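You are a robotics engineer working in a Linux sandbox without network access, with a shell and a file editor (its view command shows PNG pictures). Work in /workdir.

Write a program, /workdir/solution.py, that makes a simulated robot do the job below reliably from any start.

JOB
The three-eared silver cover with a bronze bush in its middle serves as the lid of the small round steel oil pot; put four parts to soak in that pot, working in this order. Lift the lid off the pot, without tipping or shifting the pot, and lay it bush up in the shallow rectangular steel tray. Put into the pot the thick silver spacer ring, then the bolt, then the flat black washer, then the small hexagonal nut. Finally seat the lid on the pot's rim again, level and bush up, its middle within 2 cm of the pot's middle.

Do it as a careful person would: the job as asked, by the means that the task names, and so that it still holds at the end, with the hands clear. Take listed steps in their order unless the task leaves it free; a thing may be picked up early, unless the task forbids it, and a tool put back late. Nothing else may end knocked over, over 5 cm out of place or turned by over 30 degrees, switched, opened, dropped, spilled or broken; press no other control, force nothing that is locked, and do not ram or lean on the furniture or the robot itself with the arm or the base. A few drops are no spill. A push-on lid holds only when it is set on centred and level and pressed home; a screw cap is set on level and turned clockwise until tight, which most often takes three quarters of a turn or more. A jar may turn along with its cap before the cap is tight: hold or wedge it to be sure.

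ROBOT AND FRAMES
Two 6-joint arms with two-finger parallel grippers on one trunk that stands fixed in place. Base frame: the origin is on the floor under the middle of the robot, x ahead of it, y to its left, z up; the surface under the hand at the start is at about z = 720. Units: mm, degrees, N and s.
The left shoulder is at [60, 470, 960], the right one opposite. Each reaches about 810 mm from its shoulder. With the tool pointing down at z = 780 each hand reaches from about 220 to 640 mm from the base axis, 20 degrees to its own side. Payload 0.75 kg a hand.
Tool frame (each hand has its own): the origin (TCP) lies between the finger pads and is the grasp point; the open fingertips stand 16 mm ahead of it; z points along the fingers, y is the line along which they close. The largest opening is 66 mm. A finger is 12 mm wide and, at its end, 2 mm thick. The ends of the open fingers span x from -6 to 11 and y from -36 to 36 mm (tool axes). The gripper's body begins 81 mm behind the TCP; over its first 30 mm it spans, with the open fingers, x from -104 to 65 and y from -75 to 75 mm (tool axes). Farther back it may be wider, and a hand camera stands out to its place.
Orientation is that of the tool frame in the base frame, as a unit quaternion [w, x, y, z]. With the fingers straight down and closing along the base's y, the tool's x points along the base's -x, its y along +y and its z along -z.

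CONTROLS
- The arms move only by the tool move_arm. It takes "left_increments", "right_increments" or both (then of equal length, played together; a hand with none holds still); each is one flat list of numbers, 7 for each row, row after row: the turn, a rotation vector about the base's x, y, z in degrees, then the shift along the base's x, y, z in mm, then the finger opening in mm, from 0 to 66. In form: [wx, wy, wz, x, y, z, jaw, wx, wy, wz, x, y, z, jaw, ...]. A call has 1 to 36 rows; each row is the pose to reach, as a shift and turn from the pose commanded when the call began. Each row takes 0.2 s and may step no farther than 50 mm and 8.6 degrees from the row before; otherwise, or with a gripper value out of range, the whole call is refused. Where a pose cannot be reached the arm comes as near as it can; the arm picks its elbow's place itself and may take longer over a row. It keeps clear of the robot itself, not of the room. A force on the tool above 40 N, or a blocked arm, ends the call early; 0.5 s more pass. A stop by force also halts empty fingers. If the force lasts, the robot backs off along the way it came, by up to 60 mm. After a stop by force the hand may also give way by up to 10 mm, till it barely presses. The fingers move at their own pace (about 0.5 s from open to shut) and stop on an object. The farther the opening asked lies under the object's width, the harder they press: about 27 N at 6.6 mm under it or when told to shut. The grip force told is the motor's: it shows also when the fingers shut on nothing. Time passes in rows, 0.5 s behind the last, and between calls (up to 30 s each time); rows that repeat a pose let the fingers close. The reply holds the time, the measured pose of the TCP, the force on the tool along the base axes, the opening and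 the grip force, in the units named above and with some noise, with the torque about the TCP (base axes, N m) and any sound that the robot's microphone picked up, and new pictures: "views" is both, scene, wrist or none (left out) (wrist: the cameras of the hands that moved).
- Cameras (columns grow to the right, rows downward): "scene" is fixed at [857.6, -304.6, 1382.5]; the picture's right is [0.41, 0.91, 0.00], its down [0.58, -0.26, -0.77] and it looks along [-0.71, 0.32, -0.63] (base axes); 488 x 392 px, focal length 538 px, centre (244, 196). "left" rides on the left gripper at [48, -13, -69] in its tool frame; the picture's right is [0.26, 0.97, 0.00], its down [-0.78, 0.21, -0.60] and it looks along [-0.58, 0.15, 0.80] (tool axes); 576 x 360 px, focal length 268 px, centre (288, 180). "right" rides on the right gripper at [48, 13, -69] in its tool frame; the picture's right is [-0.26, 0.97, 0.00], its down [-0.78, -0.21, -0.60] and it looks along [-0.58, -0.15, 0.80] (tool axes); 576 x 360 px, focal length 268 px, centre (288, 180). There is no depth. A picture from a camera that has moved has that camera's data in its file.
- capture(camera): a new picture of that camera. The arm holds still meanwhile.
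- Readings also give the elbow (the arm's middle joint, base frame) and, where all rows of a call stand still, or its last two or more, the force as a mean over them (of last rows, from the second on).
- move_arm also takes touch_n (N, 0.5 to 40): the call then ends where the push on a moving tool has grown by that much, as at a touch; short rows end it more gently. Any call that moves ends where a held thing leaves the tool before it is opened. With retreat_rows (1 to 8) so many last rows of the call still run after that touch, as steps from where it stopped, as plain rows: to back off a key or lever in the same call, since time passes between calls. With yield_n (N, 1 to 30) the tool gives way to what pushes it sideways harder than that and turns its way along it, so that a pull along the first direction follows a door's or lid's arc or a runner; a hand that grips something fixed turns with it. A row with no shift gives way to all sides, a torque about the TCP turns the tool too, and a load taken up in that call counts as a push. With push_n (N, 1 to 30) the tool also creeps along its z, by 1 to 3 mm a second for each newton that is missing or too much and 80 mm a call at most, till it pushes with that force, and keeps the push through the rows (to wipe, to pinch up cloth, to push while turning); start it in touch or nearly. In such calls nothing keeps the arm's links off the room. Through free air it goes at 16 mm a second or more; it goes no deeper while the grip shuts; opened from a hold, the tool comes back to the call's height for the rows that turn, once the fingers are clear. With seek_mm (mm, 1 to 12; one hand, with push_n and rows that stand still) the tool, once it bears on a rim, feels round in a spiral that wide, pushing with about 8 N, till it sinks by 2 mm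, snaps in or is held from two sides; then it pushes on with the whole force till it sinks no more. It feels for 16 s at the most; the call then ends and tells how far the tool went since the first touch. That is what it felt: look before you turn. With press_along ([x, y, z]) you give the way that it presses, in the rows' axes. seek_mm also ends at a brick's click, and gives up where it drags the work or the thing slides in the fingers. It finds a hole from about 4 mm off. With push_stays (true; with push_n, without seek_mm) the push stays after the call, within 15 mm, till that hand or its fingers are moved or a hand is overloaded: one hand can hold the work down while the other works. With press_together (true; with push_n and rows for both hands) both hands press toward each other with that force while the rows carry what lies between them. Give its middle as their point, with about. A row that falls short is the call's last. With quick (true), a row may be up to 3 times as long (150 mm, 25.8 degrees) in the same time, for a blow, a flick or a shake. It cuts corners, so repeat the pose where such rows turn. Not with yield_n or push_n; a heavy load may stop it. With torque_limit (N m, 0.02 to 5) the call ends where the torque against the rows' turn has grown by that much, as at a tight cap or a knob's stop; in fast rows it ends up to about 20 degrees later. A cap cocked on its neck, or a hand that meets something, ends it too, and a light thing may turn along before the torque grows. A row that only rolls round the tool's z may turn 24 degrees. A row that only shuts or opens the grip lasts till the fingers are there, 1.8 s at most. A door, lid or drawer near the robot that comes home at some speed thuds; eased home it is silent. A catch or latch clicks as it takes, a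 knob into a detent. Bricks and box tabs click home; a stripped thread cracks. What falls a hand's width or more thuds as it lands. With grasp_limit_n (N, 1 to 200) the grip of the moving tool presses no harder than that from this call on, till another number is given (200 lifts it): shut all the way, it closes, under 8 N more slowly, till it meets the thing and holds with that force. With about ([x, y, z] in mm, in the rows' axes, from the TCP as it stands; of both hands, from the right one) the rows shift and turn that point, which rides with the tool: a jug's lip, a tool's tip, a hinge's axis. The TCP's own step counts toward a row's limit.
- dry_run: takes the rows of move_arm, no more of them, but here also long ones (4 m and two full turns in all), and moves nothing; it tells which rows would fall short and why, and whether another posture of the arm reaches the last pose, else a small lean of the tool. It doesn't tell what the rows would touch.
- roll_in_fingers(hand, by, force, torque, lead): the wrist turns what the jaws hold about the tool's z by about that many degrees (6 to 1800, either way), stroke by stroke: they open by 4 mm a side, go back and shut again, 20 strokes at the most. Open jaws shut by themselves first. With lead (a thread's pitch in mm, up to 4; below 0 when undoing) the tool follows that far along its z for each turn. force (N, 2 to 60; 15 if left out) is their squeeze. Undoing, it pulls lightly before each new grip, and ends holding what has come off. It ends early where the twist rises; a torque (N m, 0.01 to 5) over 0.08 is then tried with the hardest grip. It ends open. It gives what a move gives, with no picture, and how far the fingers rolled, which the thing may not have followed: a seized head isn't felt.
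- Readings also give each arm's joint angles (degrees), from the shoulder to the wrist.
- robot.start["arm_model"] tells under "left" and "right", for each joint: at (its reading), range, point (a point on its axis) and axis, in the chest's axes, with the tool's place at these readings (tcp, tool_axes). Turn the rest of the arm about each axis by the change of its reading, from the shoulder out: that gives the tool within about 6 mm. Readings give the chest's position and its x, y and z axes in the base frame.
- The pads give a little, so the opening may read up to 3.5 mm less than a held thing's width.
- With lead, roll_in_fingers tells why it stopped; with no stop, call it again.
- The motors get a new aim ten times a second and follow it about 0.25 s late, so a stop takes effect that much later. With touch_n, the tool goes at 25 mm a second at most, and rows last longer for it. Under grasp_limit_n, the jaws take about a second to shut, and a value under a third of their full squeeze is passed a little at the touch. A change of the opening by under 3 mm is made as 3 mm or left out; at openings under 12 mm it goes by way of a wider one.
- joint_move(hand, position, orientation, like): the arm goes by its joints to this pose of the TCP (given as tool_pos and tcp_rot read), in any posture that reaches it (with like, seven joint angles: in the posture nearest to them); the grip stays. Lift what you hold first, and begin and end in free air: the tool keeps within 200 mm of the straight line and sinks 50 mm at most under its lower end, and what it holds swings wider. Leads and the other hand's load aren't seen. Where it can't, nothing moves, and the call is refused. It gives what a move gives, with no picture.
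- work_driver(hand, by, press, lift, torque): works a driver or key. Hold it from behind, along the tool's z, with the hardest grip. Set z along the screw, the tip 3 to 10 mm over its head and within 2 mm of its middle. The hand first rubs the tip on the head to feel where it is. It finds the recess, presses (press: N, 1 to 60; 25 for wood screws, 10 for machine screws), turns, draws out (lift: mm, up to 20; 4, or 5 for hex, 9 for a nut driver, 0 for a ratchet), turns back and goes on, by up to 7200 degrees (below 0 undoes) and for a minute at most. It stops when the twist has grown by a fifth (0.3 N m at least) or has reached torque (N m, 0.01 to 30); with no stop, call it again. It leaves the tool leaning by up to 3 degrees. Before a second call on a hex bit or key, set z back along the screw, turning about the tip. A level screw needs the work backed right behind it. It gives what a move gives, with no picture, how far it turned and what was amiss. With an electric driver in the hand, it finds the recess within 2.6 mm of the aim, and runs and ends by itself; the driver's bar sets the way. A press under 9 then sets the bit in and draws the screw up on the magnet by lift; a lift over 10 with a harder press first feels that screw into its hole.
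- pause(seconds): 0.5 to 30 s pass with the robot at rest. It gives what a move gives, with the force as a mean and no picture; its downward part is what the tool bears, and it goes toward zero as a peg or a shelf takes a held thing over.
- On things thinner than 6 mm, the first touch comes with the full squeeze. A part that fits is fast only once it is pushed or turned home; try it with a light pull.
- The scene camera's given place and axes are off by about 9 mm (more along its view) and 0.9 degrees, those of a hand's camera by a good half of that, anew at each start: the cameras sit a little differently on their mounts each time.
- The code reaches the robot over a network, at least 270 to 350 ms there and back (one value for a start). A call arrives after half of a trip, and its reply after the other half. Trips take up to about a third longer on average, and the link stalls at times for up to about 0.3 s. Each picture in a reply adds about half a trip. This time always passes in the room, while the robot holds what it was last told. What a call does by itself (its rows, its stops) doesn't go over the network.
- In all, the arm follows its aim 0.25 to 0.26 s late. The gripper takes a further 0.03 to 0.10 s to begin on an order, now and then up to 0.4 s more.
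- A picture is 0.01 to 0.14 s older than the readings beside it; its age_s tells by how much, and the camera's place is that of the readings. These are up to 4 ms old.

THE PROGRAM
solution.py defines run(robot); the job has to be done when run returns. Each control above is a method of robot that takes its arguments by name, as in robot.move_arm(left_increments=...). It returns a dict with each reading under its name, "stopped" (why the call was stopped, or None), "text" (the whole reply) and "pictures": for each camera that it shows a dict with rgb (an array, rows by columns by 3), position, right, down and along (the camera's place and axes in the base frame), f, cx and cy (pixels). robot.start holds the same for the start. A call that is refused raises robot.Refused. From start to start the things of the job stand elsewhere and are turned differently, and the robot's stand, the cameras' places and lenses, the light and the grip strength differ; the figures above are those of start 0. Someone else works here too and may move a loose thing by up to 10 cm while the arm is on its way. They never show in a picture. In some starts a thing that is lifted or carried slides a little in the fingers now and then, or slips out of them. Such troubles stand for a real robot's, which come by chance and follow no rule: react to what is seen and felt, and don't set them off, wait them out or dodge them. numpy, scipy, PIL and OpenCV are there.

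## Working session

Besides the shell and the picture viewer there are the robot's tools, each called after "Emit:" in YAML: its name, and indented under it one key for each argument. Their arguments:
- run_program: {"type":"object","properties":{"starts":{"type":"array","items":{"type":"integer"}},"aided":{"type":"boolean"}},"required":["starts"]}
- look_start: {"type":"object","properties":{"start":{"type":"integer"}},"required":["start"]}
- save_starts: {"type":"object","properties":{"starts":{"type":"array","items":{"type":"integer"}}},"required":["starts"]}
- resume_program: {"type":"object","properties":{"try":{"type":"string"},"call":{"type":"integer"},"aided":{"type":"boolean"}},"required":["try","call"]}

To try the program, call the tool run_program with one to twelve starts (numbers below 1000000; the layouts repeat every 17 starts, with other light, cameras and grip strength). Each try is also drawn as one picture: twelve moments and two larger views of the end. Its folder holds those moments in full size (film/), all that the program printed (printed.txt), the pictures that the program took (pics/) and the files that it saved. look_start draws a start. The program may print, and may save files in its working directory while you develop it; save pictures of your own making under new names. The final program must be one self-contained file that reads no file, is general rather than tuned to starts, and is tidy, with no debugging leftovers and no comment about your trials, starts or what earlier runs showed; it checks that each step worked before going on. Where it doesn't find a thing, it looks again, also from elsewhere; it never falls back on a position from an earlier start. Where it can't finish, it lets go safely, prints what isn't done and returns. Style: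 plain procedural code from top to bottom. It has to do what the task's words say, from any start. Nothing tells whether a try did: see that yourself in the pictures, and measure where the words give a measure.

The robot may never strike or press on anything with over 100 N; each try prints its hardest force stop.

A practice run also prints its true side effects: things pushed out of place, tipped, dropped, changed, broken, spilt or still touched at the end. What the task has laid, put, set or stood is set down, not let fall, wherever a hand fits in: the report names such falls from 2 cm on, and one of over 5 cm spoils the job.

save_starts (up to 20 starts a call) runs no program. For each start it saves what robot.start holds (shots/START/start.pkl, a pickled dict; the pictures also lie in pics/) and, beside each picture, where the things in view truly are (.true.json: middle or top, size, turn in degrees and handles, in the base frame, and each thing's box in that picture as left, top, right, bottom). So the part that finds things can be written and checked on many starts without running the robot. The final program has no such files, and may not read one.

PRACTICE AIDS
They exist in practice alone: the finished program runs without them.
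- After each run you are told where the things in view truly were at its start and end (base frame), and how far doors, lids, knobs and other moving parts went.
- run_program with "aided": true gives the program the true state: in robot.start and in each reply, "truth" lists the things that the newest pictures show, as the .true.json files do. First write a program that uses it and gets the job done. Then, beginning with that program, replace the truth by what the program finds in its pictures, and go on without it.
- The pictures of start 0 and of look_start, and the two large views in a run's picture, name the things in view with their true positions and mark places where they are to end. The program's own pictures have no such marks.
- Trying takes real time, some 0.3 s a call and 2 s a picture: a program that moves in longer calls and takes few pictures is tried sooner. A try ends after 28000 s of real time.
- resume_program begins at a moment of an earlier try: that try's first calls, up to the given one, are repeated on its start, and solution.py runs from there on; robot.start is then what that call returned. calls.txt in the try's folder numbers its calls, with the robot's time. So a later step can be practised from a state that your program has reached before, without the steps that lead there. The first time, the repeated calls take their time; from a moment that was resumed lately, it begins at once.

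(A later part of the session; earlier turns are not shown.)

```bash
cd /workdir && sed -n 800,1170p solution.py
```

```text
def other(hand):
    return HANDS[hand == "left"]


def travel(hand, pose):
    """Take an empty hand to a pose, above everything on the bench, with the other hand out of the way."""
    park(other(hand))
    start, end = state.aim[hand].copy(), np.array(pose, float)
    start[2], end[2] = np.maximum([start[2], end[2]], state.bench + HEADROOM)
    move(hand, *(within_reach(hand, point, 572) for point in (start, end, np.array(pose, float))))


def park(hand):
    goal, start = PARKED * MIRROR[hand], state.aim[hand].copy()
    if not np.allclose(start[:3], goal[:3]):
        start[2] = max(start[2], state.bench + HEADROOM)
        move(hand, within_reach(hand, start, 572), goal)


def survey():
    """Look over the whole bench with both hands."""
    views = []
    for hand in reversed(HANDS):
        travel(hand, SURVEY[0] * MIRROR[hand])
        for pose in SURVEY:
            move(hand, pose * MIRROR[hand])
            views.append(look(hand))
    return views


def look_round(place, count=3):
    """Pictures of a place from several sides, by the nearer hand."""
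    hand, views = HANDS[int(place[1] < 0)], []
    state.jaw[hand] = OPEN
    for pose in viewpoints(hand, place, count):
        travel(hand, pose)
        views.append(look(hand))
    return views


def watch(hand, place):
    """A picture of a place from the side, by the hand that is out of the way."""
    pose = PARKED * MIRROR[hand]
    out = (place - pose[:3])[:2]
    apart = min(np.hypot(*out), 260)
    pose[:3] = *(place[:2] - apart * out / np.hypot(*out)), state.bench + 230
    pose[3] = np.degrees(np.arctan2(out[1], out[0]))
    pose[4] = np.degrees(np.arctan2(apart, pose[2] - place[2])) - 25
    state.jaw[hand] = OPEN
    move(hand, pose)
    view = look(hand)
    park(hand)
    return view


def still_there(name, view):
    """Whether a picture from the side shows the pot's rim, or the tray's rim or foot, where it is expected."""
    known = state.things[name]
    if name == "pot":
        seen = find(name, [view], known.place, 30, state.bench, sure=0.5)
        return seen is not None and np.linalg.norm(seen.place - known.place) < 7
    return any(best_match(name, [view], known.place, 4, base, [known.yaw]).score > 0.17
               for base in (state.bench, state.bench - KINDS[name].height))


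def on_bench(points):
    """Which points (x + iy) lie outside the tray, the pot and the lid."""
    return np.min([from_outline(state.things[name], points) for name in ("tray", "pot", "lid")], 0) > 0


def in_tray(points):
    """Which points lie on the tray's free floor, away from the rim that is mirrored in it."""
    return (from_outline(state.things["tray"], points) < -13) & (from_outline(state.things["lid"], points) > 0)


def spot(name, views, near, within, sure=1.0):
    """A thing as the views show it within a square round a place, wherever it can stand; or None."""
    if name == "lid":
        found = [find(name, views, near, within, state.bench + base, sure=sure)
                 for base in np.linspace(FLOOR, POT_HEIGHT, 4)]
        lid = max(filter(None, found), key=lambda thing: thing.score, default=None)
        return lid and at_best_height(lid, views, 12)
    if name in PARTS:
        return (find(name, views, near, within, state.bench, on_bench, sure)
                or find(name, views, near, within, state.bench + FLOOR, in_tray, sure))
    return find(name, views, near, within, state.bench, sure=sure)


def seek(name, near, sure=1.0):
    """Look for a thing again: round a place, then all over the bench. True if it is found."""
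    views = look_round(near)
    thing = spot(name, views, near, 130) or spot(name, survey(), MIDDLE, 450) or spot(name, views, near, 130, sure)
    if thing:
        note(thing)
    return bool(thing)


def search(name, near):
    """Look for a thing that has to be somewhere, so that a poorer likeness will do in the end."""
    if not seek(name, near, 0.8):
        raise RuntimeError(f"the {name} is nowhere to be seen")


def on_pot(lid):
    return lid.place[2] > state.bench + POT_HEIGHT - 15


def note(thing):
    """Keep where a thing is. Until the pot is opened, its lid also tells where the pot is."""
    state.things[thing.name] = thing
    if thing.name == "lid" and not state.opened and on_pot(thing):
        state.things["pot"] = SimpleNamespace(name="pot", place=np.r_[thing.place[:2], state.bench], yaw=0.0)


def take_stock():
    """Calibrate arms and cameras on the bench itself, then find the job's things and the clutter."""
    views = survey()
    calibrate(views)
    calibrate(views)
    for name in ("lid", "tray", *PARTS):
        thing = spot(name, views, MIDDLE, 450)
        if not thing:
            views = survey()
            thing = spot(name, views, MIDDLE, 450)
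        if not thing:
            raise RuntimeError(f"the {name} is nowhere to be seen")
        if name == "lid":
            state.bench = thing.place[2] - POT_HEIGHT
        note(thing)
    state.clutter = map_clutter(views)


def holds(hand, name):
    return -5.5 < width(hand) - GRIPS[name].width < 3.5


def shift_of(seen, known):
    """How far off a close picture shows a thing. Of the bolt, one picture tells the sides well but not the ends."""
    shift, along = seen.place - known.place, heading(known.yaw)
    return shift - (shift @ along) * along if known.name == "bolt" else shift


def close_in(hand, name, pose):
    """Bring the open fingers over a thing, looking twice. Returns the corrected pose of the grip, or None."""
    model, known = GRIPS[name], state.things[name]
    state.jaw[hand] = OPEN
    travel(hand, backed(pose, 85))
    move(hand, backed(pose, 55), step=10)
    seen = find(name, [look(hand)], known.place, 30, known.place[2], sure=0.75)
    if not seen:
        return None
    turned = (seen.yaw - known.yaw + model.period / 2) % model.period - model.period / 2 if model.period else 0
    if name == "nut" and abs(turned) > 12:      # from close by, its facets can pass for its sides
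        turned = 0
    if np.linalg.norm(seen.place - known.place) > 10 or abs(turned) > 12:
        return None
    state.jaw[hand] = model.opening
    move(hand, backed(pose + np.r_[shift_of(seen, known), turned, 0, 0], 22), step=10)
    seen = best_match("near nut" if name == "nut" else name, [look(hand)], seen.place, 2, seen.place[2], [seen.yaw])
    if seen.score < 0.55 * KINDS[seen.name].enough:
        return None
    shift = shift_of(seen, known)
    note(SimpleNamespace(name=name, place=known.place + shift, yaw=known.yaw + turned))
    return pose + np.r_[shift, turned, 0, 0]


def note_obstacle(hand):
    """Count the places of the fingertips as clutter, since something has stopped them there."""
    tip, axes = true_pose(hand)
    ends = [tip + axes @ [x, side * width(hand) / 2, -3] for x in (-4, -1, 1, 4) for side in (-1, 1)]
    state.clutter = np.vstack([state.clutter, ends])


def take(hand, name, pose):
    """Grip a thing and lift it a little. True if the hand holds it."""
    corner = 4.5 * abs(np.sin(np.radians(pose[4]))) + GRIPS[name].width / 2 * abs(np.sin(np.radians(pose[5])))
    pose = close_in(hand, name, pose + corner * UP)
    if pose is None:
        return False
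    if lower(hand, pose + 3 * UP) > 5:
        note_obstacle(hand)
        return False
    feel_down(hand, pose - (10 if GRIPS[name].height < 3 else 0) * UP, 3)
    if abs(pose[5]) > 15:       # the lower finger meets the bench first; half shut, both get deeper
        set_jaw(hand, GRIPS[name].width + 4)
        feel_down(hand, backed(pose, -8), 3)
    set_jaw(hand, 0)
    gripped = pose_now(hand)
    foot = state.things[name].place - gripped[:3]
    state.held = SimpleNamespace(hand=hand, name=name, pose=gripped, hang=-foot[2], ahead=foot @ heading(gripped[3]))
    if holds(hand, name):
        rise(hand, 15)
    return holds(hand, name)


def choose(name, goal):
    """The best plan that the robot allows. Where it refuses, the hand keeps a wider margin from the stand."""
    for margin in range(0, 25, 3):
        for hand, take_pose, put_pose in plans(state.things[name], goal, margin)[:5]:
            park(other(hand))
            if allowed(hand, take_pose) and allowed(hand, put_pose):
                return hand, take_pose, put_pose
    raise RuntimeError(f"the {name} is out of reach")


def pick_up(name, goal):
    """Take a thing so that it can go to goal. Returns the hand and its pose at the goal."""
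    for _ in range(TRIES):
        hand, take_pose, put_pose = choose(name, goal)
        if take(hand, name, take_pose):
            return hand, put_pose
        let_go(hand, GRIPS[name].opening)
        search(name, state.things[name].place)
    raise RuntimeError(f"the {name} can't be gripped")


def let_go(hand, opening):
    set_jaw(hand, opening)
    state.held = None
    rise(hand, 50)


def carry(hand, name, pose, extra=0):
    """Bring the held thing over a pose, clear of all that stands under its way. True if it is still held."""
    start, end = state.aim[hand].copy(), pose.copy()
    under = cdist(state.clutter[:, :2], np.linspace(start[:2], end[:2], 30)).min(1) < GRIPS[name].radius + 20
    highest = np.max(state.clutter[under, 2], initial=state.bench + POT_HEIGHT)
    start[2] = end[2] = highest + GRIPS[name].clear + extra + state.held.hang
    start[0] = max(start[0], STAND + GRIPS[name].radius)
    if holds(hand, name):
        move(hand, start, end, step=22)
    return holds(hand, name)


def set_down(hand, name, pose):
    """Lower the held thing until it rests. True if it does so at about the height of the pose."""
    touched = lower(hand, pose + 7 * UP) > 6 or feel_down(hand, pose - 13 * UP)
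    return touched and holds(hand, name) and true_pose(hand)[0][2] - pose[2] < 16


def put_back():
    """Lay the held thing down where it was taken. Returns where it is now, also if it has slipped out."""
    hand, name, pose = state.held.hand, state.held.name, state.held.pose
    if holds(hand, name):
        rise(hand, 15)
    if carry(hand, name, pose):
        set_down(hand, name, pose)
    place = np.r_[true_pose(hand)[0][:2], state.bench]
    let_go(hand, GRIPS[name].opening)
    return place


def lower_lid(hand, pose, onto, goal):
    """Make sure that the tray or pot is still there, and lower the held lid onto it. True if it rests."""
    if not still_there(onto, watch(other(hand), goal)):
        return False
    tip = true_pose(hand)[0]
    lid = find("lid", [look(hand)], tip, 14, tip[2] - state.held.hang, sure=0.6)
    offset = lid.place - tip if lid else [0, 0, -state.held.hang]
    return set_down(hand, "lid", np.r_[goal - offset, pose[3:]])


def lay_lid(onto, height, slack):
    """Lay the lid on the middle of the tray or of the pot, level and within slack of that middle."""
    for _ in range(TRIES):
        goal = state.things[onto].place + [0, 0, height]
        hand, pose = pick_up("lid", goal)
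        state.opened = True
        if carry(hand, "lid", pose, 20 if onto == "pot" else 0) and lower_lid(hand, pose, onto, goal):
            let_go(hand, OPEN)
            search("lid", goal)
        else:
            search("lid", put_back())
            if onto == "tray" or not on_pot(state.things["lid"]):
                search(onto, goal)
        miss = state.things["lid"].place - state.things[onto].place - [0, 0, height]
        if np.hypot(*miss[:2]) < slack and abs(miss[2]) < 4:
            return
    raise RuntimeError(f"the lid doesn't come to rest on the {onto}")


def look_into_pot():
    """Find the open pot and return two pictures of its inside, from the same places as long as it isn't moved."""
    for _ in range(3):
        place = state.things["pot"].place
        if np.linalg.norm(place - state.pot_seen_at) > 12:
            state.pot_seen_at = place
        views = look_round(state.pot_seen_at + [0, 0, 20], 2)
        pot = find("pot", views, place, 12, state.bench)
        if pot:
            note(pot)
            xs, ys = pot.place[:2, None] + np.arange(-POT_INSIDE, POT_INSIDE + 1)
            return [from_above(view, view.shade, xs, ys, state.bench + 20)[0][..., 0] for view in views]
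        search("pot", place)
    raise RuntimeError("the pot can't be looked into")


def gained(before, after):
    """Whether something new shows between two sets of pictures of the pot's inside."""
    ticks, near, area = np.arange(-POT_INSIDE, POT_INSIDE + 1), np.ones((3, 3)), 0
    inside = np.hypot(ticks[:, None], ticks) < POT_INSIDE - 4
    for old, new in zip(before, after):
        new = new - np.median((new - old)[inside])
        area += np.count_nonzero(inside & (np.maximum(new - cv2.dilate(old, near), cv2.erode(old, near) - new) > 0.15))
    return area > 40


def lower_into_pot(hand, name, pose):
    """From above the pot, lower the held part as far into it as it goes. True if it is well below the rim."""
    pot, hang, rim = state.things["pot"].place, state.held.hang, state.bench + POT_HEIGHT
    seen = find("pot", [look(hand)], pot, 25, state.bench, sure=0.5)
    if not seen or np.linalg.norm(seen.place - pot) > 8:
        return False
    note(seen)
    pose = seat_in_pot(state.held, pose)
    if lower(hand, np.r_[pose[:2], rim + hang + 3, pose[3:]]) < 5:
        feel_down(hand, pose)
    return holds(hand, name) and true_pose(hand)[0][2] - hang < rim - (12 if name == "bolt" else 6)


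def soak(name):
    """Put a part into the pot."""
    before = look_into_pot()
    for _ in range(TRIES):
        hand, pose = pick_up(name, state.things["pot"].place + [0, 0, 20])
        lowered = carry(hand, name, pose) and lower_into_pot(hand, name, pose)
        if lowered:
            let_go(hand, GRIPS[name].width + 4)
        place = state.things["pot"].place if lowered else put_back()
        after = look_into_pot()
        shows = gained(before, after)
        if not (lowered or shows):
            search(name, place)
        elif (lowered and shows) or not seek(name, place):
            del state.things[name]
            return
        before = after
    raise RuntimeError(f"the {name} doesn't go into the pot")


def withdraw(robot):
    """Lay down whatever is still held and take both hands clear."""
    try:
        if state.held:
            put_back()
        for hand in HANDS:
            park(hand)
    except (RuntimeError, robot.Refused) as trouble:
        print(f"The hands are not clear: {trouble}.")


def run(robot):
    begin(robot)
    state.bench, state.things, state.opened, state.held, state.pot_seen_at = BENCH, {}, False, None, np.zeros(3)
    left_to_do = ["lay the lid in the tray", *(f"put the {name} into the pot" for name in PARTS), "seat the lid"]
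    try:
        take_stock()
        lay_lid("tray", FLOOR, 20)
        left_to_do.pop(0)
        for name in PARTS:
            soak(name)
            left_to_do.pop(0)
        lay_lid("pot", POT_HEIGHT, 10)
        print("The four parts are in the pot and the lid is back on it.")
    except (RuntimeError, robot.Refused) as trouble:
        print(f"Stopped: {trouble}. Not done: {'; '.join(left_to_do)}.")
    withdraw(robot)
```

```bash
cd /workdir && cp solution.py good_v4.py && python3 -m py_compile solution.py && grep -n "truth\|open(\|pickle\|json" solution.py
```

```text
(no output)
```

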